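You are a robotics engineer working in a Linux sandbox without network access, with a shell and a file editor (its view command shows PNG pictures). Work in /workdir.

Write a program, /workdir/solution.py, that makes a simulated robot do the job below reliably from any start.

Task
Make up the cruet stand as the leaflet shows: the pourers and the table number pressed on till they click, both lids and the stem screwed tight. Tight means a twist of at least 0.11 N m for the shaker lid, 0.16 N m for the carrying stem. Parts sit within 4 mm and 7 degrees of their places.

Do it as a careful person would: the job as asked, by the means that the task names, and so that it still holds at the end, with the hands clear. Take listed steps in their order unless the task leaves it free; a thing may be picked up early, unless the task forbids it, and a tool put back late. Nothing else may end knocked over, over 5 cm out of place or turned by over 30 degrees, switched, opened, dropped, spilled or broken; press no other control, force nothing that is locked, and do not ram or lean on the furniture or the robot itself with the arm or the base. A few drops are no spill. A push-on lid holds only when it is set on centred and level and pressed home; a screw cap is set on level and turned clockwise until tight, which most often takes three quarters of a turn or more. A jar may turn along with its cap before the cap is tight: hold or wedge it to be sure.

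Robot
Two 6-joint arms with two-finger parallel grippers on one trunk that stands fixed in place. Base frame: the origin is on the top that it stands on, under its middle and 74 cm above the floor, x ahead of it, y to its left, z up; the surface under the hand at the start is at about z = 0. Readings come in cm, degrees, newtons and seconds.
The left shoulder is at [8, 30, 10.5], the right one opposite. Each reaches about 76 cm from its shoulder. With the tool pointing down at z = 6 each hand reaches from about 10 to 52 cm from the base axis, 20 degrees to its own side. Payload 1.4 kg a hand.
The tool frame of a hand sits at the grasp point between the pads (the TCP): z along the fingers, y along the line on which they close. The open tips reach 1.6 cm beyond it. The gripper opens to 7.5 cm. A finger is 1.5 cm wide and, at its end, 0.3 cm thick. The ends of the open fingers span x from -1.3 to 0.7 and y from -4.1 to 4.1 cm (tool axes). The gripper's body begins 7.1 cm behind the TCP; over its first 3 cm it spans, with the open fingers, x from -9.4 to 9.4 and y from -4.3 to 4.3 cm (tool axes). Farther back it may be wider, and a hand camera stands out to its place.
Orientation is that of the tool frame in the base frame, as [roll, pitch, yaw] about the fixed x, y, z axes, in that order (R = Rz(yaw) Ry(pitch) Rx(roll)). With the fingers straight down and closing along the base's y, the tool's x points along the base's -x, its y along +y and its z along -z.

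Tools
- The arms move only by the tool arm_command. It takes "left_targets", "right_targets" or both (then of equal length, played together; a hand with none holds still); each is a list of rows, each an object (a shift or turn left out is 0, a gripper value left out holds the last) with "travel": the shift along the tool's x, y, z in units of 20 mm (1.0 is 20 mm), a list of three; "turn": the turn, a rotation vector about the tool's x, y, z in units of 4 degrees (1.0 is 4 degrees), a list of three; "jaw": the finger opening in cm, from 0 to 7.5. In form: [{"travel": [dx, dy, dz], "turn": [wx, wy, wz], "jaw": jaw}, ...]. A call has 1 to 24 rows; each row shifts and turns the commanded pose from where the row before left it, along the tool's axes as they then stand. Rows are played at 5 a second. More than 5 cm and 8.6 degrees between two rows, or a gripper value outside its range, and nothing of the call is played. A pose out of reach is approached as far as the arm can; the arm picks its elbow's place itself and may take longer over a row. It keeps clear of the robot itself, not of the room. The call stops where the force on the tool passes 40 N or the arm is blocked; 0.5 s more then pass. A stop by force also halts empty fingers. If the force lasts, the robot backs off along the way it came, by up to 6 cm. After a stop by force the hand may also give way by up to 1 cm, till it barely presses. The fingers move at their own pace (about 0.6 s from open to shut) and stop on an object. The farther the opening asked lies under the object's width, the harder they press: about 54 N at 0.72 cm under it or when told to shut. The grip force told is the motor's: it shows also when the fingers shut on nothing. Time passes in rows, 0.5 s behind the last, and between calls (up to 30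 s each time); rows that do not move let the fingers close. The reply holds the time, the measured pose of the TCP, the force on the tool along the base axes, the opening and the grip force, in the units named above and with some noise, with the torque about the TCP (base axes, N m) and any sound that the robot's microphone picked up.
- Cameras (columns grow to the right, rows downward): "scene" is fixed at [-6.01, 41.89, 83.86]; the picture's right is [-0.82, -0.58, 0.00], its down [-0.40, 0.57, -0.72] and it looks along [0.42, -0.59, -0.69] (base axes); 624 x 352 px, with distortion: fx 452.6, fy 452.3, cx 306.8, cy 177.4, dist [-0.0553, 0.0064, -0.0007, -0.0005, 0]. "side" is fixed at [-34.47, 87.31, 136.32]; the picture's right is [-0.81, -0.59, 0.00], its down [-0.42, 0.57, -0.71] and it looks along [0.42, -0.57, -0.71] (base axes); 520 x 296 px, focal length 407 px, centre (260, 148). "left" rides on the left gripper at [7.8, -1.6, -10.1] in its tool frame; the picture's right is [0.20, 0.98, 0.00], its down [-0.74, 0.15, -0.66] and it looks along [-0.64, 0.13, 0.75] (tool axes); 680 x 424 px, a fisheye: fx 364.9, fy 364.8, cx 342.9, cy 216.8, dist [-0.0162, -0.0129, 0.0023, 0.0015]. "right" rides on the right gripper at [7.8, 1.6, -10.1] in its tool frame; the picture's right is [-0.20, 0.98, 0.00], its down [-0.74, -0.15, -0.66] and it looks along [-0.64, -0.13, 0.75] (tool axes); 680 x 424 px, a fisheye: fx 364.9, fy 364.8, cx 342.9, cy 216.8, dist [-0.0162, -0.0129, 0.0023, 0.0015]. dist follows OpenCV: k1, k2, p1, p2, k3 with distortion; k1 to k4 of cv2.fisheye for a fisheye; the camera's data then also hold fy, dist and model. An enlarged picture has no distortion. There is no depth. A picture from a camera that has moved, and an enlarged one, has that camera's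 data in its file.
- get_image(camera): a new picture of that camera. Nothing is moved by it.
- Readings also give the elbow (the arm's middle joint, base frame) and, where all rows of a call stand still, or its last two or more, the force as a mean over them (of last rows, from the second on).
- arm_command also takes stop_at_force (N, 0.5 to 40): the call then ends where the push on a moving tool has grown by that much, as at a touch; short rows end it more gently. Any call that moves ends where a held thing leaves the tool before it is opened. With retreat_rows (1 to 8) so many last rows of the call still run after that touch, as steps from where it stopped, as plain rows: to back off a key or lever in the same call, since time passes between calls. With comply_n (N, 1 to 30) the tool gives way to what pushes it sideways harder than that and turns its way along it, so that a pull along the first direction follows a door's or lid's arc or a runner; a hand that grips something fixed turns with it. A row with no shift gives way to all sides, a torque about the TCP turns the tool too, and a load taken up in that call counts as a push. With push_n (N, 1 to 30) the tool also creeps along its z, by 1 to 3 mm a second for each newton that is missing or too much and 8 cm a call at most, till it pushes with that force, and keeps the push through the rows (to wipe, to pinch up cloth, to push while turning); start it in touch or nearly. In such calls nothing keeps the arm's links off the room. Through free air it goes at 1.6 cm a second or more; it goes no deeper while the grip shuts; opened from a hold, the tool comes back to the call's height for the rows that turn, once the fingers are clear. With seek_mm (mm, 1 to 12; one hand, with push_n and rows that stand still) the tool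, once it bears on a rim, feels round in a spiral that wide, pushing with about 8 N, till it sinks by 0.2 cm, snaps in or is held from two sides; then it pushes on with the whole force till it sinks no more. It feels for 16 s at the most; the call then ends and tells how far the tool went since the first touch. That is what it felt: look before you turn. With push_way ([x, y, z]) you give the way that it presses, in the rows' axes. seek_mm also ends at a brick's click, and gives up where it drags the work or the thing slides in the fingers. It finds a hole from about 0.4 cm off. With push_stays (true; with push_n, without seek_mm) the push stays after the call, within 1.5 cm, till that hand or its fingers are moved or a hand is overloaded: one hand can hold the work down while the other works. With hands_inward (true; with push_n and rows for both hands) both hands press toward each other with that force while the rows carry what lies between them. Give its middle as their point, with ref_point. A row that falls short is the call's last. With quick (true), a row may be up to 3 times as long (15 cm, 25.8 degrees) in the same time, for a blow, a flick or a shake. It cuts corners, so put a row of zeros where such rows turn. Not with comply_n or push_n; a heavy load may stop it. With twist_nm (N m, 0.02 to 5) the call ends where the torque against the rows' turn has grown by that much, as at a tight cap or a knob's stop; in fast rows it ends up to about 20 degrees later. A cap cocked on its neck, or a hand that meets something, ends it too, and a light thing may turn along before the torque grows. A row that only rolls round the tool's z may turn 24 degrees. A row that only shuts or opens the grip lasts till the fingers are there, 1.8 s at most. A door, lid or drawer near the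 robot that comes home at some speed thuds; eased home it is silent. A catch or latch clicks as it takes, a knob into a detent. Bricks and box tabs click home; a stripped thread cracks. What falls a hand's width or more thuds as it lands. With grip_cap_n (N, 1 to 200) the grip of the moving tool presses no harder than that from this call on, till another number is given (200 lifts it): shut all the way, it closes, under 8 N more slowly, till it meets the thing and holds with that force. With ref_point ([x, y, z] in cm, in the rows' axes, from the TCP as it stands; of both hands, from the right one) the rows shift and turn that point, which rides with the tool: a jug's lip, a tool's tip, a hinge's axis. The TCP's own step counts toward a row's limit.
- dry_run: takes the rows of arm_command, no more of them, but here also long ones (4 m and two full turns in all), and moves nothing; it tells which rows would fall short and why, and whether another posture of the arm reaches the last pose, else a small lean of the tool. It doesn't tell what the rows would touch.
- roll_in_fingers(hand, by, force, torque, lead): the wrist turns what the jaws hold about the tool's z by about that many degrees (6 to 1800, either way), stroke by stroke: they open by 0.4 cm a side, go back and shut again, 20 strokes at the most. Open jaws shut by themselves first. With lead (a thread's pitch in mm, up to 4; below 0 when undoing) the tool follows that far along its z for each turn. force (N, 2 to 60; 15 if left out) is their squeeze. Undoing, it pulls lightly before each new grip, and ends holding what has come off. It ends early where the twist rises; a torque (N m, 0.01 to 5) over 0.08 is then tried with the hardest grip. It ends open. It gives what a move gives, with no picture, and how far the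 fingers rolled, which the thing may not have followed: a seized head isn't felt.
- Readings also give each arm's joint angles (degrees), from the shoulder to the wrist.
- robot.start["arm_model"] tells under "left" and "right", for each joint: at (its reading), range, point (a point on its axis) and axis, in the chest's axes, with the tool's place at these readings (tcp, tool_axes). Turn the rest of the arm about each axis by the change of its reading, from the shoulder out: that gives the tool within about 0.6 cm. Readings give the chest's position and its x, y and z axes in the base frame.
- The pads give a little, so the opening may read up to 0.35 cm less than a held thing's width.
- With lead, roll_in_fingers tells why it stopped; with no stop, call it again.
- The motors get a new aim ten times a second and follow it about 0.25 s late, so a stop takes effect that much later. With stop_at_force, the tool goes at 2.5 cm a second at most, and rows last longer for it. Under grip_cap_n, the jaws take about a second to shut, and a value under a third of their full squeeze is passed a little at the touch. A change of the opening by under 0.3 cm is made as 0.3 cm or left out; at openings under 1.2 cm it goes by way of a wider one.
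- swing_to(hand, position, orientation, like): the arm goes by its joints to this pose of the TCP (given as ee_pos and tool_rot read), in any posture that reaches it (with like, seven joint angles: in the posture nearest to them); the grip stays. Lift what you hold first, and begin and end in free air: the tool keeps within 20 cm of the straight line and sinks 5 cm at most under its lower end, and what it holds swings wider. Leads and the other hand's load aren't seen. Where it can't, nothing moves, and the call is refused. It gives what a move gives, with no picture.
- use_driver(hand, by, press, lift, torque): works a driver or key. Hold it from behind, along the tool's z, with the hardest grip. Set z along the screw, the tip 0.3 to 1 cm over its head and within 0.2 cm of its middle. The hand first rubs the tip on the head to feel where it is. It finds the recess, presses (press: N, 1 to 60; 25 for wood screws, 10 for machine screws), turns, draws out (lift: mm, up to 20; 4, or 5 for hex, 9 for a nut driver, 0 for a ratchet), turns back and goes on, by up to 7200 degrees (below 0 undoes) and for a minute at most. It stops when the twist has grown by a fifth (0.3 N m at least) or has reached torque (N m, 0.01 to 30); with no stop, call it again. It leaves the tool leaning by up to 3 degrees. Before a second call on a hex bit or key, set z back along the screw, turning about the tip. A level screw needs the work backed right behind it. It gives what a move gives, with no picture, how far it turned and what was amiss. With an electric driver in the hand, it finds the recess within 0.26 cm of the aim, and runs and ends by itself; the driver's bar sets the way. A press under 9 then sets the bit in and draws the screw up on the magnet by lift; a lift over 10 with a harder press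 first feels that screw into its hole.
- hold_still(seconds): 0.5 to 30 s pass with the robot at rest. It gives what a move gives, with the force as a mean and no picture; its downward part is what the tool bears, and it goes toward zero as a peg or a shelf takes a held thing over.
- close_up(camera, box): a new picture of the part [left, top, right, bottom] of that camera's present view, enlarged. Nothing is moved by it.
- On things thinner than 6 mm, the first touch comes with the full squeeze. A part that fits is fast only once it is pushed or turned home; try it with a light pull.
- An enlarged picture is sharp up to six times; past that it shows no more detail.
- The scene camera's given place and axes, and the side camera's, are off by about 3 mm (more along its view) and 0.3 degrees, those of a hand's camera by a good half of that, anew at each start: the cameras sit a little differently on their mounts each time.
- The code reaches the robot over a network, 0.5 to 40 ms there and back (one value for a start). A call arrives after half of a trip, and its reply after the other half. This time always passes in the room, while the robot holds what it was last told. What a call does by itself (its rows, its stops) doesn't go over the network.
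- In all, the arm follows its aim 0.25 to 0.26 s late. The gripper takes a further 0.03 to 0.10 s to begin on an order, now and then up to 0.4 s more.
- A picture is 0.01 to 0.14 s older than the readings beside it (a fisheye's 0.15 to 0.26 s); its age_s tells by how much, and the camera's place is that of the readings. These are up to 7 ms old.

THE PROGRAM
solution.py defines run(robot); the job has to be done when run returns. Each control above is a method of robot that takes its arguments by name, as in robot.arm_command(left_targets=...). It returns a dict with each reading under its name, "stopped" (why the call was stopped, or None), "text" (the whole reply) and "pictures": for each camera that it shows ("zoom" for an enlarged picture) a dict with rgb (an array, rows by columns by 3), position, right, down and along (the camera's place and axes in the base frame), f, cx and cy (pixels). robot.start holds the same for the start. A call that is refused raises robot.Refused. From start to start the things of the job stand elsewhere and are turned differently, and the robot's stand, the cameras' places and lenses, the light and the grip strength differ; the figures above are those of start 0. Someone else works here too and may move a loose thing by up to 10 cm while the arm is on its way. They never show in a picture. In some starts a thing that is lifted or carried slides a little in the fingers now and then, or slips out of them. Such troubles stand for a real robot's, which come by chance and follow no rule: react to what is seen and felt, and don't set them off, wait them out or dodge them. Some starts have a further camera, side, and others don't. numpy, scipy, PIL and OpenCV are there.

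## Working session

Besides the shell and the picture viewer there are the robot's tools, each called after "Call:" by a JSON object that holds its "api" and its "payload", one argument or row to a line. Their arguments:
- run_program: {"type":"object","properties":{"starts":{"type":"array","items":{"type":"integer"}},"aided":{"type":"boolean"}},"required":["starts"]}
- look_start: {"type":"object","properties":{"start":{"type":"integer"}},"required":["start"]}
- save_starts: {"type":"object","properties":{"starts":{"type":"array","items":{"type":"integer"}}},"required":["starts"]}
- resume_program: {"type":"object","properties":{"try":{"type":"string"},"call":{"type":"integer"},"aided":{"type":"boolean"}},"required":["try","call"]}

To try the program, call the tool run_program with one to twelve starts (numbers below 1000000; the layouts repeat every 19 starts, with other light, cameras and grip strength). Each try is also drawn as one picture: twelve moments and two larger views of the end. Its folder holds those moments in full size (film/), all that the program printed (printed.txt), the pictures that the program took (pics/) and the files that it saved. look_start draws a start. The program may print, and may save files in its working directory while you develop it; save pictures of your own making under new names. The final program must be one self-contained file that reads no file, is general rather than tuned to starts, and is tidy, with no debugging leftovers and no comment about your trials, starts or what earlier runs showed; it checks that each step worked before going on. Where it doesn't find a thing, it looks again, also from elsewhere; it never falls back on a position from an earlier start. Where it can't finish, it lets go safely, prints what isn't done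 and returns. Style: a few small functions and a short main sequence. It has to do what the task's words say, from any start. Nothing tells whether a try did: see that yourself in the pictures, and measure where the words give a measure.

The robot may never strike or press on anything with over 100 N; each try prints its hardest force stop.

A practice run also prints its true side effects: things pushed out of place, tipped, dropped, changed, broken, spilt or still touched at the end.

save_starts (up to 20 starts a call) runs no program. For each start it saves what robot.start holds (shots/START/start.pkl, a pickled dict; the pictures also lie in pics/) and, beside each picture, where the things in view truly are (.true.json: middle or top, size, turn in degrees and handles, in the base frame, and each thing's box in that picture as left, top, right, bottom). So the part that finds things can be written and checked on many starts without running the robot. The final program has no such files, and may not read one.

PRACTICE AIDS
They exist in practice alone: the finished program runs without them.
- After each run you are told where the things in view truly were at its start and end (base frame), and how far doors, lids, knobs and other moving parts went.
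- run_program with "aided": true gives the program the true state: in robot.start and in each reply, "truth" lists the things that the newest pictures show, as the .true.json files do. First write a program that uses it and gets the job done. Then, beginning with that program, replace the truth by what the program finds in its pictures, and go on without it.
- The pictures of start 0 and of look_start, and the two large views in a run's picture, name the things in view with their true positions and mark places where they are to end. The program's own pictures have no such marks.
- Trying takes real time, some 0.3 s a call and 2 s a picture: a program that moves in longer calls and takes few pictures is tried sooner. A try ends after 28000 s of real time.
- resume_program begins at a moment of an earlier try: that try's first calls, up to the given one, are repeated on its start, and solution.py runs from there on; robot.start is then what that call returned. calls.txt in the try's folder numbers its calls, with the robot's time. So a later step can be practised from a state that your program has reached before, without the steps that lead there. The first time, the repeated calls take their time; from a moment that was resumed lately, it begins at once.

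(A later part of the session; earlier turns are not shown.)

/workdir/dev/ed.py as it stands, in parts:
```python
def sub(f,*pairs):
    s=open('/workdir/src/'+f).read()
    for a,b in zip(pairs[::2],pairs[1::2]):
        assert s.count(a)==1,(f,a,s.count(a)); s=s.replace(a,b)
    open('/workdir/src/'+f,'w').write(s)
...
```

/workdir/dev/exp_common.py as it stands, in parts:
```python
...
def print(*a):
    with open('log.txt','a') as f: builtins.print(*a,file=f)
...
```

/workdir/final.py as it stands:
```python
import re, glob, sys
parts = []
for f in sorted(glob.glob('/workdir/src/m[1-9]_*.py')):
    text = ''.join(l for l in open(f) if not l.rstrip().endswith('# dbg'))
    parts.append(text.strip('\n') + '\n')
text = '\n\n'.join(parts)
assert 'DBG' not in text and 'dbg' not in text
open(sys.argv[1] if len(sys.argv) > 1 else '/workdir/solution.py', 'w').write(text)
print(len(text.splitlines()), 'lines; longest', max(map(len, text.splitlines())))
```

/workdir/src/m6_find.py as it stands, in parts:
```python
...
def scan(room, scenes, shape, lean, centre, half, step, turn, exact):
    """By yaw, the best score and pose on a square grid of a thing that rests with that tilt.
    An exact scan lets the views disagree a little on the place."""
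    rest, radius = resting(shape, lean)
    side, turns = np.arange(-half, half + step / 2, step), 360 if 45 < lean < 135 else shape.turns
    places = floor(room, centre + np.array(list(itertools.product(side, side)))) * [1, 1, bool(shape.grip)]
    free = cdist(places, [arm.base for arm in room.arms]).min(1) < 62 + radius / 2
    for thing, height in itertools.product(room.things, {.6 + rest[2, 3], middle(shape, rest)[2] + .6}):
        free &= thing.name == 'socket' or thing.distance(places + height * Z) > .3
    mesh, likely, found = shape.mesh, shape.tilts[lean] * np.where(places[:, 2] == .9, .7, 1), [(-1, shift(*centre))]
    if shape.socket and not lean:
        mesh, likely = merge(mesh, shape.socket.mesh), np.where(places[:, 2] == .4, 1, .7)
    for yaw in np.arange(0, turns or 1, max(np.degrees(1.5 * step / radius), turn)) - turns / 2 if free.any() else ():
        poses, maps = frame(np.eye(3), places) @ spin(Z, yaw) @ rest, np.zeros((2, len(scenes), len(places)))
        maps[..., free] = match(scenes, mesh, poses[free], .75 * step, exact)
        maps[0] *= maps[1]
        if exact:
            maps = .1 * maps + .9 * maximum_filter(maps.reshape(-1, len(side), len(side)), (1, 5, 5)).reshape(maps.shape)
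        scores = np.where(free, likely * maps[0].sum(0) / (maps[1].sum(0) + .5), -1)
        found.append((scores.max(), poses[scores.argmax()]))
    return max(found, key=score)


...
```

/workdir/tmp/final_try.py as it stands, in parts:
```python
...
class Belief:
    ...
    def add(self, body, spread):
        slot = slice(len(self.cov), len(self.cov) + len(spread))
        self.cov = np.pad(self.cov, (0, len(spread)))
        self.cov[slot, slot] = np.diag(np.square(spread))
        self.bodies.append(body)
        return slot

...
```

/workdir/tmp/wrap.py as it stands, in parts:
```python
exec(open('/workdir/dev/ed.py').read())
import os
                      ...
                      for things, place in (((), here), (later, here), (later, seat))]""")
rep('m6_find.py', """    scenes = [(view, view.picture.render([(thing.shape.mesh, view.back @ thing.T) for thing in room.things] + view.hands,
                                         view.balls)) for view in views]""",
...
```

```bash
cd /workdir; python3 - <<'EOF'
exec(open('/workdir/dev/ed.py').read())
sub('m6_find.py', """            maps = .1 * maps + .9 * maximum_filter(maps.reshape(-1, len(side), len(side)), (1, 5, 5)).reshape(maps.shape)""",
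"""            nearby = maximum_filter(maps.reshape(-1, len(side), len(side)), (1, 5, 5))
            maps = .1 * maps + .9 * nearby.reshape(maps.shape)""")
EOF
python3 final.py tmp/final_try.py; cat > tmp/lint.py <<'EOF'
import ast, sys, builtins, difflib
src = open(sys.argv[1]).read(); tree = ast.parse(src)
# names defined at top level but never used; unused params; undefined globals
loads = [n.id for n in ast.walk(tree) if isinstance(n, ast.Name) and isinstance(n.ctx, ast.Load)] + [n.attr for n in ast.walk(tree) if isinstance(n, ast.Attribute) and isinstance(n.ctx, ast.Load)]
top = set()
for n in tree.body:
    if isinstance(n, (ast.FunctionDef, ast.ClassDef)): top.add(n.name)
    elif isinstance(n, ast.Assign):
        top |= {x.id for t in n.targets for x in ast.walk(t) if isinstance(x, ast.Name)}
    elif isinstance(n, (ast.Import, ast.ImportFrom)): top |= {(a.asname or a.name) for a in n.names}
print('unused top', sorted(top - set(loads)))
for c in ast.walk(tree):
    if isinstance(c, ast.ClassDef):
        print('unused methods', c.name, [f.name for f in c.body if isinstance(f, ast.FunctionDef) and f.name not in loads and not f.name.startswith('__')])
stored = {n.attr for n in ast.walk(tree) if isinstance(n, ast.Attribute) and isinstance(n.ctx, ast.Store)}
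print('unread attrs', stored - set(loads))
for f in ast.walk(tree):
    if isinstance(f, ast.FunctionDef):
        used = {n.id for n in ast.walk(f) if isinstance(n, ast.Name) and isinstance(n.ctx, ast.Load)}
        params = [a.arg for a in f.args.args]
        st = {n.id for n in ast.walk(f) if isinstance(n, ast.Name) and isinstance(n.ctx, ast.Store)}
        un = [p for p in set(params) | st if p not in used and p not in ('self', '_')]
        if un: print('unused in', f.name, un)
import symtable
def walk(t):
    for s in t.get_symbols():
        if s.is_global() and s.is_referenced() and s.get_name() not in top and not hasattr(builtins, s.get_name()): print('undefined', t.get_name(), s.get_name())
    for c in t.get_children(): walk(c)
walk(symtable.symtable(src, 'x', 'exec'))
if len(sys.argv) > 2:
    a = ast.unparse(ast.parse(open(sys.argv[2]).read())).splitlines(); b = ast.unparse(tree).splitlines()
    print('\n'.join(l[:200] for l in difflib.unified_diff(a, b, n=0, lineterm='') if l[0] in '+-'))
EOF
python3 tmp/lint.py tmp/final_try.py tmp/before.py; cat tmp/t.py | head -60
```

```text
1656 lines; longest 120
unused top ['run']
unused methods Trouble []
unused methods Missing []
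unused methods Picture []
unused methods Belief []
unused methods Body []
unused methods Arm []
unused methods Room []
unread attrs set()
undefined top name
undefined top colour
undefined top x
undefined top y
undefined top r
undefined top side
undefined top z
undefined top back
--- 
+++ 
-    """Faces and edges of the surface through anticlockwise rings, listed from the bottom over the outside to the top."""
+    """Faces and edges of the surface through anticlockwise rings, listed from the bottom by the outside to the top."""
-            tries = np.r_[best, np.repeat(best, 20, 0) + RANDOM.normal(size=(600, count)) * np.minimum((0.6 * gap - 0.5) / spread, 0.5)]
+            jitter = RANDOM.normal(size=(600, count)) * np.minimum((0.6 * gap - 0.5) / spread, 0.5)
+            tries = np.r_[best, np.repeat(best, 20, 0) + jitter]
-    return frame(Rotation.from_euler('xyz', reply[hand + '_tool_rot'], degrees=True).as_matrix(), reply[hand + '_ee_pos'])
+    axes = Rotation.from_euler('xyz', reply[hand + '_tool_rot'], degrees=True).as_matrix()
+    return frame(axes, reply[hand + '_ee_pos'])
-        """Come to a pose with every joint turning as it will when the tool goes on in that way, so that no play is left."""
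+        """Come to a pose with every joint turning as it will when the tool goes on that way, which leaves no play."""
-        """Correct the belief by a picture. Gives, for each body that should be well in view, how much of it was found."""
+        """Correct the belief by a picture. Gives, for each body that should be in view, how much of it was found."""
-    the arm's links. Graded, it is counted in units of the error to be expected, which grows away from the fingertips."""
+    the arm's links. Graded, it is counted in units of the likely error, which grows away from the fingertips."""
-    lens, links = (balls[:, 2 * len(FINGER_BALLS), None], balls[:, -sum(map(len, LINK_BALLS.values())):-len(LINK_BALLS[3])])
+    lens = balls[:, 2 * len(FINGER_BALLS), None]
+    links = balls[:, -sum(map(len, LINK_BALLS.values())):-len(LINK_BALLS[3])]
-    return RANDOM.permutation(np.r_[inverse(arm.base, T), blend + scatter * RANDOM.normal([0, -8, 0, -5, 0, 0], 10, (150, 6))])
+    bent = blend + scatter * RANDOM.normal([0, -8, 0, -5, 0, 0], 10, (150, 6))
+    return RANDOM.permutation(np.r_[inverse(arm.base, T), bent])
-    runs = np.cumsum([np.roll(cost, n, 1) for n in counts.flat], 0) / (counts + 1) + bool(seat.twist) * 20 / (counts + 0.01)
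+    runs = np.cumsum([np.roll(cost, n, 1) for n in counts.flat], 0) / (counts + 1)
+    runs += bool(seat.twist) * 20 / (counts + 0.01)
-    """By arm, lean and yaw, the ways of taking or leaving a part at a seat among these things, the other arm drawn back."""
+    """By arm, lean and yaw, the ways to take or leave a part at a seat among these things, the other arm at home."""
-    for place, lean in itertools.product(places[::len(places) // 14 + 1], list(part.shape.tilts)[bool(part.shape.socket):]):
+    leans = list(part.shape.tilts)[bool(part.shape.socket):]
+    for place, lean in itertools.product(places[::len(places) // 14 + 1], leans):
-            maps = 0.1 * maps + 0.9 * maximum_filter(maps.reshape(-1, len(side), len(side)), (1, 5, 5)).reshape(maps.shape)
+            nearby = maximum_filter(maps.reshape(-1, len(side), len(side)), (1, 5, 5))
+            maps = 0.1 * maps + 0.9 * nearby.reshape(maps.shape)
-    scenes = [(view, view.picture.render([(thing.shape.mesh, view.back @ thing.T) for thing in room.things] + view.hands, view.balls)) for view in views]
+    known = [(thing.shape.mesh, thing.T) for thing in room.things]
+    scenes = [(view, view.picture.render([(mesh, view.back @ T) for mesh, T in known] + view.hands, view.balls)) for view in views]
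import sys
exec(open('../solution.py').read()); exec(open('../dev/mock.py').read())
Room.snap=lambda *a,**k:None
confirm=find_again=lambda *a:None
_s=shut
def shut(arm,part,tool): m.width=part.shape.grip.width; _s(arm,part,tool)
_l=Arm.line
Arm.line=lambda s,*a,**k:_l(s,*a,**{**k,**({'press':0} if 'press' in k else {})})
_r=route
def route(room,arm,goal):
    t=time.time(); p=_r(room,arm,goal)
    if time.time()-t>8: print('[route',arm.name,p if p is None else len(p),'%.0fs]'%(time.time()-t),end=' ')
    if p is None and time.time()-t>3:
        ends=np.array([arm.q,inverse(arm.base,goal)]); g=gaps(arm,ends,arm.jaw,room.things,room.other(arm)); names=['tab']+[t.name for t in room.things if t is not arm.held]+['other','self']
        print(ends.round(),[[(n,round(x,1)) for n,x in zip(names,r.tolist()) if x<2.5] for r in g],arm.held and tilt(forward(arm.base,ends)[-1]@arm.held.local))
        for x in np.linspace(*ends,12): print(x.round(),[(n,round(v,1)) for n,v in zip(names,gaps(arm,x[None],arm.jaw,room.things,room.other(arm))[0].tolist()) if v<2.5],forward(arm.base,x)[-1][:3,3].round())
        raise SystemExit
    return p
def log(*a):
    if a[0]=='PLAN': print(a[1][:6],a[2],a[3][0]+str(a[4]),a[5] or '','' if a[6] else a[8][:2].round(),end='; ',flush=True)
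    if a[0]=='TROUBLE': print('TROUBLE',a[1],end='; ')
DBG.log=log
for n in sys.argv[1:]:
    n,axis=map(int,(n+':0').split(':')[:2])
    def survey(room):
        P=true_things(room,axis)
        for arm in room.arms: travel(room,arm,arm.lookout(arm.q[0]))
        return P
    print('\n==',n,axis,end=' '); t=time.time(); m=Mock(n)
    try: run(m)
    except Trouble as e: print('FAILED',e)
    print('%ds rows %d'%(time.time()-t,m.rows))
```

```bash
cd /workdir; cp -r src dev/src_v8; python3 final.py; python3 -m py_compile solution.py; cp solution.py dev/final_v8.py; grep -n -i -E "dbg|truth|open\(|pickle" solution.py; md5sum solution.py; df -h /workdir | tail -1
```

```text
1656 lines; longest 120
63283f5eefee5a97c9a44b7d74bed2e5  solution.py
/dev/vda        252G   12G   70G  14% /
```

Call:
{"api": "run_program", "payload": {
  "starts": [133,134,135,136,137,138,139,140,141,142,143,144],
  "aided": false
}}

```text
start 133: the program ran to its end; ended at 1787 s after 1099 calls; force stops 0; side effects: none; picture: runs/023_start133/film.png
truly, at the start (base frame, cm): cruet stand base middle [38.0, -22.5, 1.3], turned -90.0 degrees; small oil cruet middle [46.3, 10.1, 5.7], turned -88.0 degrees; small vinegar cruet middle [46.7, -0.9, 5.7], turned -88.0 degrees; glazed salt shaker middle [37.0, -40.7, 3.4], turned -134.0 degrees; glazed pepper shaker middle [37.5, -51.0, 3.4], turned -90.0 degrees; toothpick holder middle [27.5, 4.0, 3.7], turned -88.0 degrees; cruet pourer middle [36.3, 9.8, 3.3], turned -88.0 degrees; cruet pourer middle [46.2, -7.2, 1.7], turned 49.0 degrees; shaker lid middle [28.5, -43.0, 1.4], turned -90.0 degrees; shaker lid middle [28.5, -51.0, 1.4], turned -90.0 degrees; carrying stem middle [47.0, -56.0, 7.6], turned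 -90.0 degrees; table number middle [43.3, -43.3, 1.3], turned 104.0 degrees; cruet tray middle [38.0, -50.0, 1.1], turned -90.0 degrees; cruet tray middle [37.5, 4.8, 0.9], turned -88.0 degrees
truly, at the end (base frame, cm): cruet stand base middle [38.0, -22.5, 1.3], turned -90.0 degrees; small oil cruet middle [40.9, -16.4, 6.2], turned -101.0 degrees; small vinegar cruet middle [41.0, -28.8, 6.2], turned -78.0 degrees; glazed salt shaker middle [34.4, -16.3, 3.9], turned 160.0 degrees; glazed pepper shaker middle [34.2, -28.6, 3.9], turned -90.0 degrees; toothpick holder middle [34.1, -22.5, 4.2], turned -54.0 degrees; cruet pourer middle [40.9, -16.4, 13.0], turned -122.0 degrees; cruet pourer middle [41.0, -28.8, 13.0], turned -76.0 degrees; shaker lid middle [34.4, -16.3, 6.9], turned 64.0 degrees; shaker lid middle [34.2, -28.6, 6.9], turned 93.0 degrees; carrying stem middle [41.0, -22.5, 8.6], turned -33.0 degrees; table number middle [41.0, -22.5, 17.1], turned 92.0 degrees; cruet tray middle [38.0, -50.0, 1.1], turned -90.0 degrees; cruet tray middle [37.5, 4.8, 0.9], turned -88.0 degrees; leaflet middle [64.5, -22.5, 13.3], turned -90.0 degrees

start 134: the program ran to its end; ended at 2401 s after 1458 calls; force stops 0; side effects: none; picture: runs/023_start134/film.png
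truly, at the start (base frame, cm): cruet stand base middle [38.0, -22.5, 1.3], turned -90.0 degrees; small oil cruet middle [45.8, 9.7, 5.7], turned -90.0 degrees; small vinegar cruet middle [47.9, -1.0, 5.7], turned -116.0 degrees; glazed salt shaker middle [37.9, -41.7, 3.4], turned 52.0 degrees; glazed pepper shaker middle [36.6, -53.7, 3.4], turned -92.0 degrees; toothpick holder middle [26.9, 4.1, 3.7], turned -90.0 degrees; cruet pourer middle [35.8, 9.6, 3.3], turned -90.0 degrees; cruet pourer middle [49.3, -16.7, 1.3], turned -6.0 degrees; shaker lid middle [27.9, -45.4, 1.4], turned -92.0 degrees; shaker lid middle [27.6, -53.4, 1.4], turned -92.0 degrees; carrying stem middle [45.9, -59.1, 7.6], turned -92.0 degrees; table number middle [49.4, -25.4, 0.9], turned -137.0 degrees; cruet tray middle [37.2, -52.7, 1.1], turned -92.0 degrees; cruet tray middle [36.9, 4.6, 0.9], turned -90.0 degrees; spray arm tray middle [30.0, 20.5, -24.4], turned -90.0 degrees; burger press plunger middle [6.0, -97.0, 30.2], slid to -0.0 (shut 0.0, open 8.5)
truly, at the end (base frame, cm): cruet stand base middle [38.1, -22.6, 1.3], turned -90.0 degrees; small oil cruet middle [41.1, -16.5, 6.2], turned -100.0 degrees; small vinegar cruet middle [41.2, -28.8, 6.2], turned -103.0 degrees; glazed salt shaker middle [34.5, -16.4, 3.9], turned -8.0 degrees; glazed pepper shaker middle [34.3, -28.8, 3.9], turned -32.0 degrees; toothpick holder middle [34.2, -22.6, 4.2], turned -134.0 degrees; cruet pourer middle [41.1, -16.5, 13.0], turned -121.0 degrees; cruet pourer middle [41.2, -28.8, 13.0], turned -149.0 degrees; shaker lid middle [34.5, -16.4, 6.9], turned 80.0 degrees; shaker lid middle [34.3, -28.8, 6.9], turned 172.0 degrees; carrying stem middle [41.1, -22.6, 8.6], turned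 -15.0 degrees; table number middle [23.0, -18.8, 0.9], turned -120.0 degrees; cruet tray middle [37.2, -52.7, 1.1], turned -92.0 degrees; cruet tray middle [36.9, 4.6, 0.9], turned -90.0 degrees; leaflet middle [64.7, -22.7, 13.3], turned -89.0 degrees
truly, parts that move: burger press plunger slides from 0 (shut) to 85 (open) mm: -0 at the start, -0 to -0 on the way, -0 at the end; salad spinner basket turns from 0 (shut) to 360 (open) degrees: -0 at the start, -0 to -0 on the way, -0 at the end
Not done: the second lid (the second lid is not where it was)
Not done: the table number (the table number did not go into its place)

start 135: the program ran to its end; ended at 1269 s after 818 calls; force stops 0; side effects: none; picture: runs/023_start135/film.png
truly, at the start (base frame, cm): cruet stand base middle [38.0, -22.5, 1.3], turned -90.0 degrees; small oil cruet middle [45.8, 9.8, 5.7], turned -86.0 degrees; small vinegar cruet middle [46.5, -1.2, 5.7], turned -86.0 degrees; glazed salt shaker middle [37.6, -41.4, 3.4], turned -42.0 degrees; glazed pepper shaker middle [36.3, -53.5, 3.4], turned -91.0 degrees; toothpick holder middle [27.2, 3.0, 3.7], turned -86.0 degrees; cruet pourer middle [35.8, 9.1, 3.3], turned -86.0 degrees; cruet pourer middle [36.6, -1.9, 3.3], turned -86.0 degrees; shaker lid middle [27.4, -45.4, 1.4], turned -91.0 degrees; shaker lid middle [27.3, -53.4, 1.4], turned -91.0 degrees; carrying stem middle [45.8, -58.6, 7.6], turned -91.0 degrees; table number middle [50.6, -16.7, 0.9], turned 6.0 degrees; leaflet middle [64.5, -22.5, 13.3], turned -90.0 degrees; cruet tray middle [36.9, -52.5, 1.1], turned -91.0 degrees; cruet tray middle [37.2, 4.2, 0.9], turned -86.0 degrees
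truly, at the end (base frame, cm): cruet stand base middle [38.0, -22.5, 1.3], turned -90.0 degrees; small oil cruet middle [40.9, -16.3, 6.2], turned -92.0 degrees; small vinegar cruet middle [41.0, -28.7, 6.2], turned -80.0 degrees; glazed salt shaker middle [34.4, -16.3, 3.9], turned -108.0 degrees; glazed pepper shaker middle [34.2, -28.6, 3.9], turned 142.0 degrees; toothpick holder middle [34.0, -22.5, 4.2], turned -123.0 degrees; cruet pourer middle [40.9, -16.3, 13.0], turned -106.0 degrees; cruet pourer middle [41.0, -28.7, 13.0], turned -131.0 degrees; shaker lid middle [34.2, -28.6, 6.9], turned -20.0 degrees; shaker lid middle [34.4, -16.3, 6.9], turned 79.0 degrees; carrying stem middle [41.0, -22.5, 8.6], turned -21.0 degrees; table number middle [41.0, -22.5, 17.1], turned 92.0 degrees; cruet tray middle [36.8, -52.5, 1.1], turned -91.0 degrees; cruet tray middle [37.2, 4.1, 0.9], turned -86.0 degrees; leaflet middle [64.5, -22.5, 13.3], turned -90.0 degrees

start 136: the program ran to its end; ended at 1552 s after 972 calls; force stops 0; side effects: none; picture: runs/023_start136/film.png
truly, at the start (base frame, cm): cruet stand base middle [38.0, -2.5, 1.3], turned -90.0 degrees; small oil cruet middle [46.2, 31.2, 5.7], turned -92.0 degrees; small vinegar cruet middle [50.3, 7.5, 5.3], turned 96.0 degrees; glazed salt shaker middle [39.9, -22.1, 3.4], turned 176.0 degrees; glazed pepper shaker middle [35.7, -32.8, 3.4], turned -89.0 degrees; toothpick holder middle [27.0, 26.4, 3.7], turned -92.0 degrees; cruet pourer middle [36.2, 31.6, 3.3], turned -92.0 degrees; cruet pourer middle [50.1, 1.2, 1.3], turned -167.0 degrees; shaker lid middle [26.6, -24.9, 1.4], turned -89.0 degrees; shaker lid middle [26.7, -32.9, 1.4], turned -89.0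 degrees; carrying stem middle [45.3, -37.7, 7.6], turned -89.0 degrees; table number middle [47.0, -21.4, 1.3], turned -23.0 degrees; cruet tray middle [37.0, 26.5, 0.9], turned -92.0 degrees; cruet tray middle [36.2, -31.8, 1.1], turned -89.0 degrees; leaflet middle [65.3, -3.3, 13.3], turned -91.0 degrees
truly, at the end (base frame, cm): cruet stand base middle [38.0, -2.5, 1.3], turned -90.0 degrees; small oil cruet middle [40.9, 3.6, 6.2], turned -121.0 degrees; small vinegar cruet middle [41.0, -8.8, 6.2], turned 69.0 degrees; glazed salt shaker middle [34.3, 3.7, 3.9], turned 77.0 degrees; glazed pepper shaker middle [34.2, -8.6, 3.9], turned -165.0 degrees; toothpick holder middle [34.1, -2.5, 4.2], turned -129.0 degrees; cruet pourer middle [40.9, 3.6, 13.0], turned -123.0 degrees; cruet pourer middle [41.0, -8.8, 13.0], turned -161.0 degrees; shaker lid middle [34.3, 3.7, 6.9], turned 11.0 degrees; shaker lid middle [34.2, -8.6, 6.9], turned 27.0 degrees; carrying stem middle [41.0, -2.5, 8.6], turned -31.0 degrees; table number middle [41.0, -2.5, 17.1], turned 90.0 degrees; cruet tray middle [36.2, -31.8, 1.1], turned -89.0 degrees; cruet tray middle [37.0, 26.5, 0.9], turned -92.0 degrees; salad spinner lid middle [34.5, -80.5, 25.5], turned to -0.0 degrees (shut 0.0, open 105.0); salad spinner basket middle [35.0, -80.5, 16.9], turned to -0.0 degrees (shut 0.0, open 360.0)
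truly, parts that move: salad spinner lid turns from 0 (shut) to 105 (open) degrees: -0 at the start, -0 to -0 on the way, -0 at the end; salad spinner basket turns from 0 (shut) to 360 (open) degrees: -0 at the start, -0 to -0 on the way, -0 at the end

start 137: the program ran to its end; ended at 1437 s after 928 calls; force stops 0; side effects: none; picture: runs/023_start137/film.png
truly, at the start (base frame, cm): cruet stand base middle [38.0, -22.5, 1.3], turned -90.0 degrees; small oil cruet middle [47.0, 10.0, 5.7], turned -90.0 degrees; small vinegar cruet middle [49.1, -3.2, 5.7], turned 61.0 degrees; glazed salt shaker middle [39.2, -41.1, 3.4], turned -118.0 degrees; glazed pepper shaker middle [36.2, -52.2, 3.4], turned -90.0 degrees; toothpick holder middle [28.0, 4.5, 3.7], turned -90.0 degrees; cruet pourer middle [37.0, 10.0, 3.3], turned -90.0 degrees; cruet pourer middle [37.0, -1.0, 3.3], turned -90.0 degrees; shaker lid middle [27.3, -44.2, 1.4], turned -90.0 degrees; shaker lid middle [27.2, -52.2, 1.4], turned -90.0 degrees; carrying stem middle [45.7, -57.3, 7.6], turned -90.0 degrees; table number middle [51.4, -30.4, 0.9], turned 117.0 degrees; cruet tray middle [36.8, -51.2, 1.1], turned -90.0 degrees; cruet tray middle [38.0, 5.0, 0.9], turned -90.0 degrees; spray arm tray middle [30.0, 20.5, -24.4], turned -90.0 degrees; burger press plunger middle [6.0, -97.0, 30.2], slid to -0.0 (shut 0.0, open 8.5)
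truly, at the end (base frame, cm): cruet stand base middle [38.1, -22.5, 1.3], turned -90.0 degrees; small oil cruet middle [41.1, -16.4, 6.2], turned -98.0 degrees; small vinegar cruet middle [41.1, -28.9, 6.2], turned 26.0 degrees; glazed salt shaker middle [34.4, -16.3, 3.9], turned 170.0 degrees; glazed pepper shaker middle [34.2, -28.6, 3.9], turned -100.0 degrees; toothpick holder middle [34.0, -22.6, 4.2], turned -125.0 degrees; cruet pourer middle [41.1, -28.9, 13.0], turned -143.0 degrees; cruet pourer middle [41.1, -16.4, 13.0], turned -107.0 degrees; shaker lid middle [34.2, -28.6, 6.9], turned 73.0 degrees; shaker lid middle [34.4, -16.3, 6.9], turned 73.0 degrees; carrying stem middle [41.1, -22.5, 8.6], turned -27.0 degrees; table number middle [41.1, -22.5, 17.1], turned 89.0 degrees; cruet tray middle [36.8, -51.2, 1.1], turned -90.0 degrees; cruet tray middle [38.1, 4.9, 0.9], turned -90.0 degrees; leaflet middle [65.2, -23.5, 13.3], turned -90.0 degrees
truly, parts that move: burger press plunger slides from 0 (shut) to 85 (open) mm: -0 at the start, -0 to -0 on the way, -0 at the end; salad spinner basket turns from 0 (shut) to 360 (open) degrees: -0 at the start, -0 to -0 on the way, -0 at the end

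start 138: the program ran to its end; ended at 1510 s after 940 calls; force stops 0; side effects: none; picture: runs/023_start138/film.png
truly, at the start (base frame, cm): cruet stand base middle [38.0, -22.5, 1.3], turned -90.0 degrees; small oil cruet middle [46.2, 9.1, 5.7], turned -92.0 degrees; small vinegar cruet middle [45.9, -1.9, 5.7], turned -92.0 degrees; glazed salt shaker middle [37.0, -43.9, 3.4], turned -92.0 degrees; glazed pepper shaker middle [36.7, -51.9, 3.4], turned -92.0 degrees; toothpick holder middle [27.1, 4.2, 3.7], turned -92.0 degrees; cruet pourer middle [36.2, 9.4, 3.3], turned -92.0 degrees; cruet pourer middle [46.0, -7.6, 1.7], turned 162.0 degrees; shaker lid middle [28.0, -43.6, 1.4], turned -92.0 degrees; shaker lid middle [27.8, -51.6, 1.4], turned -92.0 degrees; carrying stem middle [46.1, -57.2, 7.6], turned -92.0 degrees; table number middle [46.4, -41.2, 1.4], turned 139.0 degrees; cruet tray middle [37.3, -50.9, 1.1], turned -92.0 degrees; cruet tray middle [37.1, 4.4, 0.9], turned -92.0 degrees; spray arm tray middle [30.0, 20.5, -24.4], turned -90.0 degrees; burger press plunger middle [6.0, -97.0, 30.2], slid to -0.0 (shut 0.0, open 8.5)
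truly, at the end (base frame, cm): cruet stand base middle [38.1, -22.5, 1.3], turned -90.0 degrees; small oil cruet middle [41.2, -16.5, 6.2], turned -98.0 degrees; small vinegar cruet middle [41.1, -28.8, 6.2], turned -69.0 degrees; glazed salt shaker middle [34.4, -16.4, 3.9], turned -145.0 degrees; glazed pepper shaker middle [34.2, -28.6, 3.9], turned -144.0 degrees; toothpick holder middle [34.2, -22.6, 4.2], turned -128.0 degrees; cruet pourer middle [41.1, -28.8, 13.0], turned -151.0 degrees; cruet pourer middle [41.2, -16.5, 13.0], turned 149.0 degrees; shaker lid middle [34.4, -16.4, 6.9], turned 61.0 degrees; shaker lid middle [34.2, -28.6, 6.9], turned 73.0 degrees; carrying stem middle [41.1, -22.6, 8.6], turned -32.0 degrees; table number middle [41.1, -22.6, 17.1], turned 89.0 degrees; cruet tray middle [37.3, -50.9, 1.1], turned -92.0 degrees; cruet tray middle [37.1, 4.3, 0.9], turned -92.0 degrees; leaflet middle [64.5, -22.5, 13.3], turned -90.0 degrees
truly, parts that move: burger press plunger slides from 0 (shut) to 85 (open) mm: -0 at the start, -0 to -0 on the way, -0 at the end; salad spinner basket turns from 0 (shut) to 360 (open) degrees: -0 at the start, -0 to -0 on the way, -0 at the end

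start 139: the program ran to its end; ended at 1377 s after 857 calls; force stops 0; side effects: none; picture: runs/023_start139/film.png
truly, at the start (base frame, cm): cruet stand base middle [38.0, -22.5, 1.3], turned -90.0 degrees; small oil cruet middle [47.0, 10.0, 5.7], turned -90.0 degrees; small vinegar cruet middle [47.0, -1.0, 5.7], turned -90.0 degrees; glazed salt shaker middle [37.5, -43.0, 3.4], turned -90.0 degrees; glazed pepper shaker middle [37.5, -51.0, 3.4], turned -90.0 degrees; toothpick holder middle [28.0, 4.5, 3.7], turned -90.0 degrees; cruet pourer middle [37.0, 10.0, 3.3], turned -90.0 degrees; cruet pourer middle [37.0, -1.0, 3.3], turned -90.0 degrees; shaker lid middle [28.5, -43.0, 1.4], turned -90.0 degrees; shaker lid middle [28.5, -51.0, 1.4], turned -90.0 degrees; carrying stem middle [47.0, -56.0, 7.6], turned -90.0 degrees; table number middle [49.0, -41.0, 1.3], turned -166.0 degrees; cruet tray middle [38.0, -50.0, 1.1], turned -90.0 degrees; cruet tray middle [38.0, 5.0, 0.9], turned -90.0 degrees; salad spinner basket middle [35.0, -100.5, 16.9], turned to -0.0 degrees (shut 0.0, open 360.0); salad spinner middle [35.9, -100.5, 18.7], turned -90.0 degrees
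truly, at the end (base frame, cm): cruet stand base middle [38.2, -22.5, 1.3], turned -89.0 degrees; small oil cruet middle [41.0, -16.3, 6.2], turned -88.0 degrees; small vinegar cruet middle [41.3, -28.6, 6.2], turned -109.0 degrees; glazed salt shaker middle [34.4, -16.3, 3.9], turned -145.0 degrees; glazed pepper shaker middle [34.4, -28.6, 3.9], turned 74.0 degrees; toothpick holder middle [34.2, -22.7, 4.2], turned -125.0 degrees; cruet pourer middle [41.3, -28.6, 13.0], turned -156.0 degrees; cruet pourer middle [41.0, -16.3, 13.0], turned -109.0 degrees; shaker lid middle [34.4, -16.3, 6.9], turned 73.0 degrees; shaker lid middle [34.4, -28.6, 6.9], turned -48.0 degrees; carrying stem middle [41.2, -22.4, 8.6], turned -19.0 degrees; table number middle [41.2, -22.4, 17.1], turned 92.0 degrees; cruet tray middle [38.0, -50.0, 1.1], turned -90.0 degrees; cruet tray middle [38.0, 5.0, 0.9], turned -90.0 degrees; leaflet middle [64.5, -22.5, 13.3], turned -90.0 degrees
truly, parts that move: salad spinner basket turns from 0 (shut) to 360 (open) degrees: -0 at the start, -0 to -0 on the way, -0 at the end

start 140: the program ran to its end; ended at 1425 s after 887 calls; force stops 0; side effects: none; picture: runs/023_start140/film.png
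truly, at the start (base frame, cm): cruet stand base middle [38.0, -2.5, 1.3], turned -90.0 degrees; small oil cruet middle [46.2, 29.7, 5.7], turned -91.0 degrees; small vinegar cruet middle [46.3, 16.0, 5.7], turned -101.0 degrees; glazed salt shaker middle [37.5, -23.0, 3.4], turned -90.0 degrees; glazed pepper shaker middle [37.5, -31.0, 3.4], turned -90.0 degrees; toothpick holder middle [27.1, 24.6, 3.7], turned -91.0 degrees; cruet pourer middle [36.2, 29.9, 3.3], turned -91.0 degrees; cruet pourer middle [49.9, -5.8, 1.3], turned -143.0 degrees; shaker lid middle [28.5, -23.0, 1.4], turned -90.0 degrees; shaker lid middle [28.5, -31.0, 1.4], turned -90.0 degrees; carrying stem middle [47.0, -36.0, 7.6], turned -90.0 degrees; table number middle [48.8, -21.9, 1.3], turned 160.0 degrees; cruet tray middle [38.0, -30.0, 1.1], turned -90.0 degrees; cruet tray middle [37.1, 24.9, 0.9], turned -91.0 degrees; leaflet middle [64.9, 0.8, 13.3], turned -89.0 degrees; spray arm tray middle [30.0, 40.5, -24.4], turned -90.0 degrees
truly, at the end (base frame, cm): cruet stand base middle [44.9, -1.6, 1.3], turned -89.0 degrees; small oil cruet middle [47.8, 4.5, 6.2], turned -107.0 degrees; small vinegar cruet middle [48.1, -7.8, 6.2], turned -66.0 degrees; glazed salt shaker middle [41.1, 4.5, 3.9], turned 133.0 degrees; glazed pepper shaker middle [41.1, -7.8, 3.9], turned -101.0 degrees; toothpick holder middle [41.0, -1.7, 4.2], turned -133.0 degrees; cruet pourer middle [47.8, 4.5, 13.0], turned -97.0 degrees; cruet pourer middle [48.1, -7.8, 13.0], turned 140.0 degrees; shaker lid middle [41.1, 4.5, 6.9], turned 19.0 degrees; shaker lid middle [41.1, -7.8, 6.9], turned 87.0 degrees; carrying stem middle [47.9, -1.5, 8.6], turned -48.0 degrees; table number middle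 [47.9, -1.5, 17.1], turned 91.0 degrees; cruet tray middle [38.0, -30.0, 1.1], turned -90.0 degrees; cruet tray middle [37.1, 24.8, 0.9], turned -91.0 degrees; salad spinner lid middle [34.5, -80.5, 25.5], turned to -0.0 degrees (shut 0.0, open 105.0); salad spinner basket middle [35.0, -80.5, 16.9], turned to -0.0 degrees (shut 0.0, open 360.0)
truly, parts that move: salad spinner lid turns from 0 (shut) to 105 (open) degrees: -0 at the start, -0 to -0 on the way, -0 at the end; salad spinner basket turns from 0 (shut) to 360 (open) degrees: -0 at the start, -0 to -0 on the way, -0 at the end

start 141: the program ran to its end; ended at 1444 s after 947 calls; force stops 0; side effects: none; picture: runs/023_start141/film.png
truly, at the start (base frame, cm): cruet stand base middle [38.0, -22.5, 1.3], turned -90.0 degrees; small oil cruet middle [47.0, 10.0, 5.7], turned -90.0 degrees; small vinegar cruet middle [47.0, -1.0, 5.7], turned -90.0 degrees; glazed salt shaker middle [37.9, -41.1, 3.4], turned -23.0 degrees; glazed pepper shaker middle [37.5, -51.0, 3.4], turned -90.0 degrees; toothpick holder middle [28.0, 4.5, 3.7], turned -90.0 degrees; cruet pourer middle [37.0, 10.0, 3.3], turned -90.0 degrees; cruet pourer middle [37.0, -1.0, 3.3], turned -90.0 degrees; shaker lid middle [28.5, -43.0, 1.4], turned -90.0 degrees; shaker lid middle [28.5, -51.0, 1.4], turned -90.0 degrees; carrying stem middle [47.0, -56.0, 7.6], turned -90.0 degrees; table number middle [51.4, -39.2, 1.6], turned 66.0 degrees; cruet tray middle [38.0, -50.0, 1.1], turned -90.0 degrees; cruet tray middle [38.0, 5.0, 0.9], turned -90.0 degrees; burger press plunger middle [6.0, -97.0, 30.2], slid to -0.0 (shut 0.0, open 8.5); salad spinner basket middle [35.0, -100.5, 16.9],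 turned to -0.0 degrees (shut 0.0, open 360.0)
truly, at the end (base frame, cm): cruet stand base middle [37.9, -22.4, 1.3], turned -89.0 degrees; small oil cruet middle [40.9, -16.3, 6.2], turned -81.0 degrees; small vinegar cruet middle [41.1, -28.6, 6.2], turned -112.0 degrees; glazed salt shaker middle [34.1, -16.3, 3.9], turned -77.0 degrees; glazed pepper shaker middle [34.2, -28.5, 3.9], turned -154.0 degrees; toothpick holder middle [34.0, -22.5, 4.2], turned -135.0 degrees; cruet pourer middle [40.9, -16.3, 13.0], turned -109.0 degrees; cruet pourer middle [41.1, -28.6, 13.0], turned -134.0 degrees; shaker lid middle [34.1, -16.3, 6.9], turned 103.0 degrees; shaker lid middle [34.2, -28.5, 6.9], turned 34.0 degrees; carrying stem middle [40.9, -22.4, 8.6], turned -22.0 degrees; table number middle [40.9, -22.4, 17.1], turned 90.0 degrees; cruet tray middle [37.8, -50.4, 1.1], turned -91.0 degrees; cruet tray middle [38.1, 4.9, 0.9], turned -90.0 degrees; leaflet middle [64.5, -22.5, 13.3], turned -90.0 degrees
truly, parts that move: burger press plunger slides from 0 (shut) to 85 (open) mm: -0 at the start, -0 to -0 on the way, -0 at the end; salad spinner basket turns from 0 (shut) to 360 (open) degrees: -0 at the start, -0 to -0 on the way, -0 at the end

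start 142: the program ran to its end; ended at 1596 s after 984 calls; force stops 0; side effects: none; picture: runs/023_start142/film.png
truly, at the start (base frame, cm): cruet stand base middle [38.0, -22.5, 1.3], turned -90.0 degrees; small oil cruet middle [46.4, 8.8, 5.7], turned -90.0 degrees; small vinegar cruet middle [46.4, -2.2, 5.7], turned -90.0 degrees; glazed salt shaker middle [39.8, -38.9, 3.4], turned -105.0 degrees; glazed pepper shaker middle [37.4, -50.8, 3.4], turned -90.0 degrees; toothpick holder middle [27.4, 3.3, 3.7], turned -90.0 degrees; cruet pourer middle [36.4, 8.8, 3.3], turned -90.0 degrees; cruet pourer middle [50.9, -11.6, 1.3], turned -74.0 degrees; shaker lid middle [28.4, -42.8, 1.4], turned -90.0 degrees; shaker lid middle [28.4, -50.8, 1.4], turned -90.0 degrees; carrying stem middle [46.8, -55.9, 7.6], turned -90.0 degrees; table number middle [51.2, -44.1, 1.3], turned -25.0 degrees; cruet tray middle [37.9, -49.8, 1.1], turned -90.0 degrees; cruet tray middle [37.4, 3.8, 0.9], turned -90.0 degrees; burger press plunger middle [6.0, -97.0, 30.2], slid to -0.0 (shut 0.0, open 8.5); salad spinner basket middle [35.0, -100.5, 16.9], turned to -0.0 degrees (shut 0.0, open 360.0)
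truly, at the end (base frame, cm): cruet stand base middle [38.2, -22.6, 1.3], turned -89.0 degrees; small oil cruet middle [41.0, -16.4, 6.2], turned -99.0 degrees; small vinegar cruet middle [41.4, -28.7, 6.2], turned -66.0 degrees; glazed salt shaker middle [34.4, -16.4, 3.9], turned 163.0 degrees; glazed pepper shaker middle [34.4, -28.7, 3.9], turned -157.0 degrees; toothpick holder middle [34.3, -22.6, 4.2], turned -129.0 degrees; cruet pourer middle [41.0, -16.4, 13.0], turned -116.0 degrees; cruet pourer middle [41.4, -28.7, 13.0], turned 176.0 degrees; shaker lid middle [34.4, -16.4, 6.9], turned 65.0 degrees; shaker lid middle [34.4, -28.7, 6.9], turned 13.0 degrees; carrying stem middle [41.2, -22.5, 8.6], turned -25.0 degrees; table number middle [41.2, -22.5, 17.1], turned 92.0 degrees; cruet tray middle [37.5, -49.7, 1.1], turned -90.0 degrees; cruet tray middle [37.6, 3.7, 0.9], turned -90.0 degrees; leaflet middle [64.5, -22.5, 13.3], turned -90.0 degrees
truly, parts that move: burger press plunger slides from 0 (shut) to 85 (open) mm: -0 at the start, -0 to -0 on the way, -0 at the end; salad spinner basket turns from 0 (shut) to 360 (open) degrees: -0 at the start, -0 to -0 on the way, -0 at the end

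start 143: the program ran to its end; ended at 1666 s after 1050 calls; force stops 0; side effects: none; picture: runs/023_start143/film.png
truly, at the start (base frame, cm): cruet stand base middle [38.0, -22.5, 1.3], turned -90.0 degrees; small oil cruet middle [47.0, 10.0, 5.7], turned -90.0 degrees; small vinegar cruet middle [47.0, -1.0, 5.7], turned -90.0 degrees; glazed salt shaker middle [49.0, -30.7, 3.0], turned -17.0 degrees; glazed pepper shaker middle [36.1, -50.9, 3.4], turned -88.0 degrees; toothpick holder middle [28.0, 4.5, 3.7], turned -90.0 degrees; cruet pourer middle [37.0, 10.0, 3.3], turned -90.0 degrees; cruet pourer middle [51.5, -9.1, 1.4], turned -103.0 degrees; shaker lid middle [26.7, -43.2, 1.4], turned -88.0 degrees; shaker lid middle [27.1, -51.2, 1.4], turned -88.0 degrees; carrying stem middle [45.8, -55.5, 7.6], turned -88.0 degrees; table number middle [43.9, -37.9, 1.5], turned 117.0 degrees; cruet tray middle [36.5, -49.8, 1.1], turned -88.0 degrees; cruet tray middle [38.0, 5.0, 0.9], turned -90.0 degrees; salad spinner basket middle [35.0, -100.5, 16.9], turned to -0.0 degrees (shut 0.0, open 360.0); salad spinner middle [35.9, -100.5, 18.7], turned -90.0 degrees
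truly, at the end (base frame, cm): cruet stand base middle [38.0, -22.4, 1.3], turned -90.0 degrees; small oil cruet middle [40.8, -16.1, 6.2], turned -102.0 degrees; small vinegar cruet middle [41.1, -28.7, 6.2], turned -127.0 degrees; glazed salt shaker middle [34.2, -16.3, 3.9], turned -29.0 degrees; glazed pepper shaker middle [34.2, -28.6, 3.9], turned -118.0 degrees; toothpick holder middle [34.1, -22.5, 4.2], turned -119.0 degrees; cruet pourer middle [40.8, -16.1, 13.0], turned -123.0 degrees; cruet pourer middle [41.1, -28.7, 13.0], turned -144.0 degrees; shaker lid middle [34.2, -16.3, 6.9], turned 117.0 degrees; shaker lid middle [34.2, -28.6, 6.9], turned 115.0 degrees; carrying stem middle [41.0, -22.4, 8.6], turned -28.0 degrees; table number middle [41.0, -22.4, 17.1], turned 92.0 degrees; cruet tray middle [36.5, -49.8, 1.1], turned -88.0 degrees; leaflet middle [65.0, -25.2, 13.3], turned -90.0 degrees; cruet tray middle [38.0, 5.0, 0.9], turned -90.0 degrees
truly, parts that move: salad spinner basket turns from 0 (shut) to 360 (open) degrees: -0 at the start, -0 to -0 on the way, -0 at the end

start 144: the program ran to its end; ended at 1621 s after 1018 calls; force stops 0; side effects: none; picture: runs/023_start144/film.png
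truly, at the start (base frame, cm): cruet stand base middle [38.0, -22.5, 1.3], turned -90.0 degrees; small oil cruet middle [47.0, 10.0, 5.7], turned -90.0 degrees; small vinegar cruet middle [47.0, -1.0, 5.7], turned -90.0 degrees; glazed salt shaker middle [37.7, -44.1, 3.4], turned -32.0 degrees; glazed pepper shaker middle [37.3, -50.9, 3.4], turned -90.0 degrees; toothpick holder middle [28.0, 4.5, 3.7], turned -90.0 degrees; cruet pourer middle [37.0, 10.0, 3.3], turned -90.0 degrees; cruet pourer middle [49.7, -13.0, 1.3], turned -60.0 degrees; shaker lid middle [28.3, -43.0, 1.4], turned -90.0 degrees; shaker lid middle [28.3, -51.0, 1.4], turned -90.0 degrees; carrying stem middle [46.8, -55.9, 7.6], turned -90.0 degrees; table number middle [50.5, -24.0, 0.9], turned 154.0 degrees; cruet tray middle [37.8, -49.9, 1.1], turned -90.0 degrees; cruet tray middle [38.0, 5.0, 0.9], turned -90.0 degrees; burger press plunger middle [6.0, -97.0, 30.2], slid to -0.0 (shut 0.0, open 8.5); salad spinner basket middle [35.0, -100.5, 16.9], turned to -0.0 degrees (shut 0.0, open 360.0)
truly, at the end (base frame, cm): cruet stand base middle [32.0, -21.1, 1.3], turned -92.0 degrees; small oil cruet middle [35.3, -15.0, 6.2], turned -116.0 degrees; small vinegar cruet middle [34.9, -27.4, 6.2], turned -108.0 degrees; glazed salt shaker middle [28.6, -14.7, 3.9], turned -109.0 degrees; glazed pepper shaker middle [27.9, -27.0, 3.9], turned -84.0 degrees; toothpick holder middle [27.9, -21.0, 4.2], turned -109.0 degrees; cruet pourer middle [35.3, -15.0, 13.0], turned -123.0 degrees; cruet pourer middle [34.9, -27.4, 13.0], turned -126.0 degrees; shaker lid middle [28.6, -14.7, 6.9], turned 56.0 degrees; shaker lid middle [27.9, -27.0, 6.9], turned 99.0 degrees; carrying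 stem middle [35.0, -21.2, 8.6], turned -27.0 degrees; table number middle [35.0, -21.2, 17.1], turned 88.0 degrees; cruet tray middle [37.8, -49.9, 1.1], turned -90.0 degrees; cruet tray middle [38.0, 5.0, 0.9], turned -90.0 degrees; leaflet middle [64.5, -22.5, 13.3], turned -90.0 degrees
truly, parts that move: burger press plunger slides from 0 (shut) to 85 (open) mm: -0 at the start, -0 to -0 on the way, -0 at the end; salad spinner basket turns from 0 (shut) to 360 (open) degrees: -0 at the start, -0 to -0 on the way, -0 at the end
```

View /workdir/runs/023_start134/film.png

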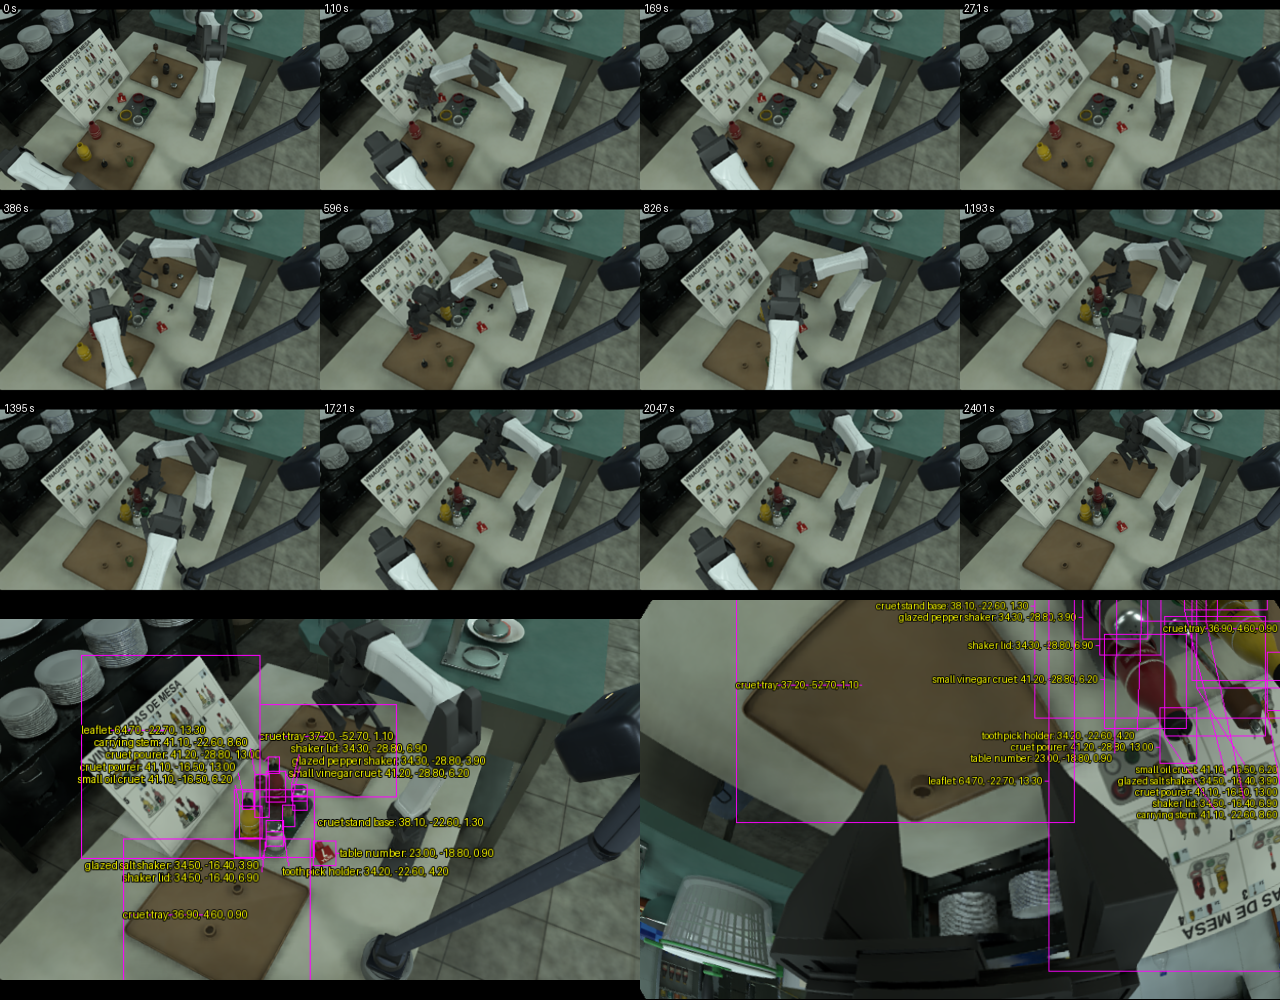

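```bash
cd /workdir/runs; ls 023_start134; ls 023_start134/pics | wc -l; ls 023_start134/pics | tail -20; ls 023_start134/film; cat 023_start134/printed.txt; head -5 023_start134/calls.txt; grep -v -E "arm_command$|get_image$|close_up$" 023_start1*/calls.txt | head
```

```text
calls.txt
film
film.png
pics
printed.txt
solution.py
1350
986_right.json
986_right.png
987_zoom.json
987_zoom.png
989_left.json
989_left.png
992_right.json
992_right.png
993_zoom.json
993_zoom.png
994_zoom.json
994_zoom.png
995_zoom.json
995_zoom.png
996_left.json
996_left.png
997_right.json
997_right.png
998_zoom.json
998_zoom.png
00_0s.png
01_110s.png
02_169s.png
03_271s.png
04_386s.png
05_596s.png
06_826s.png
07_1193s.png
08_1395s.png
09_1721s.png
10_2047s.png
11_2401s.png
Not done: the second lid (the second lid is not where it was)
Not done: the table number (the table number did not go into its place)
1 0.4 s close_up
2 0.5 s close_up
3 0.6 s close_up
4 3.2 s arm_command
5 7.0 s arm_command
```

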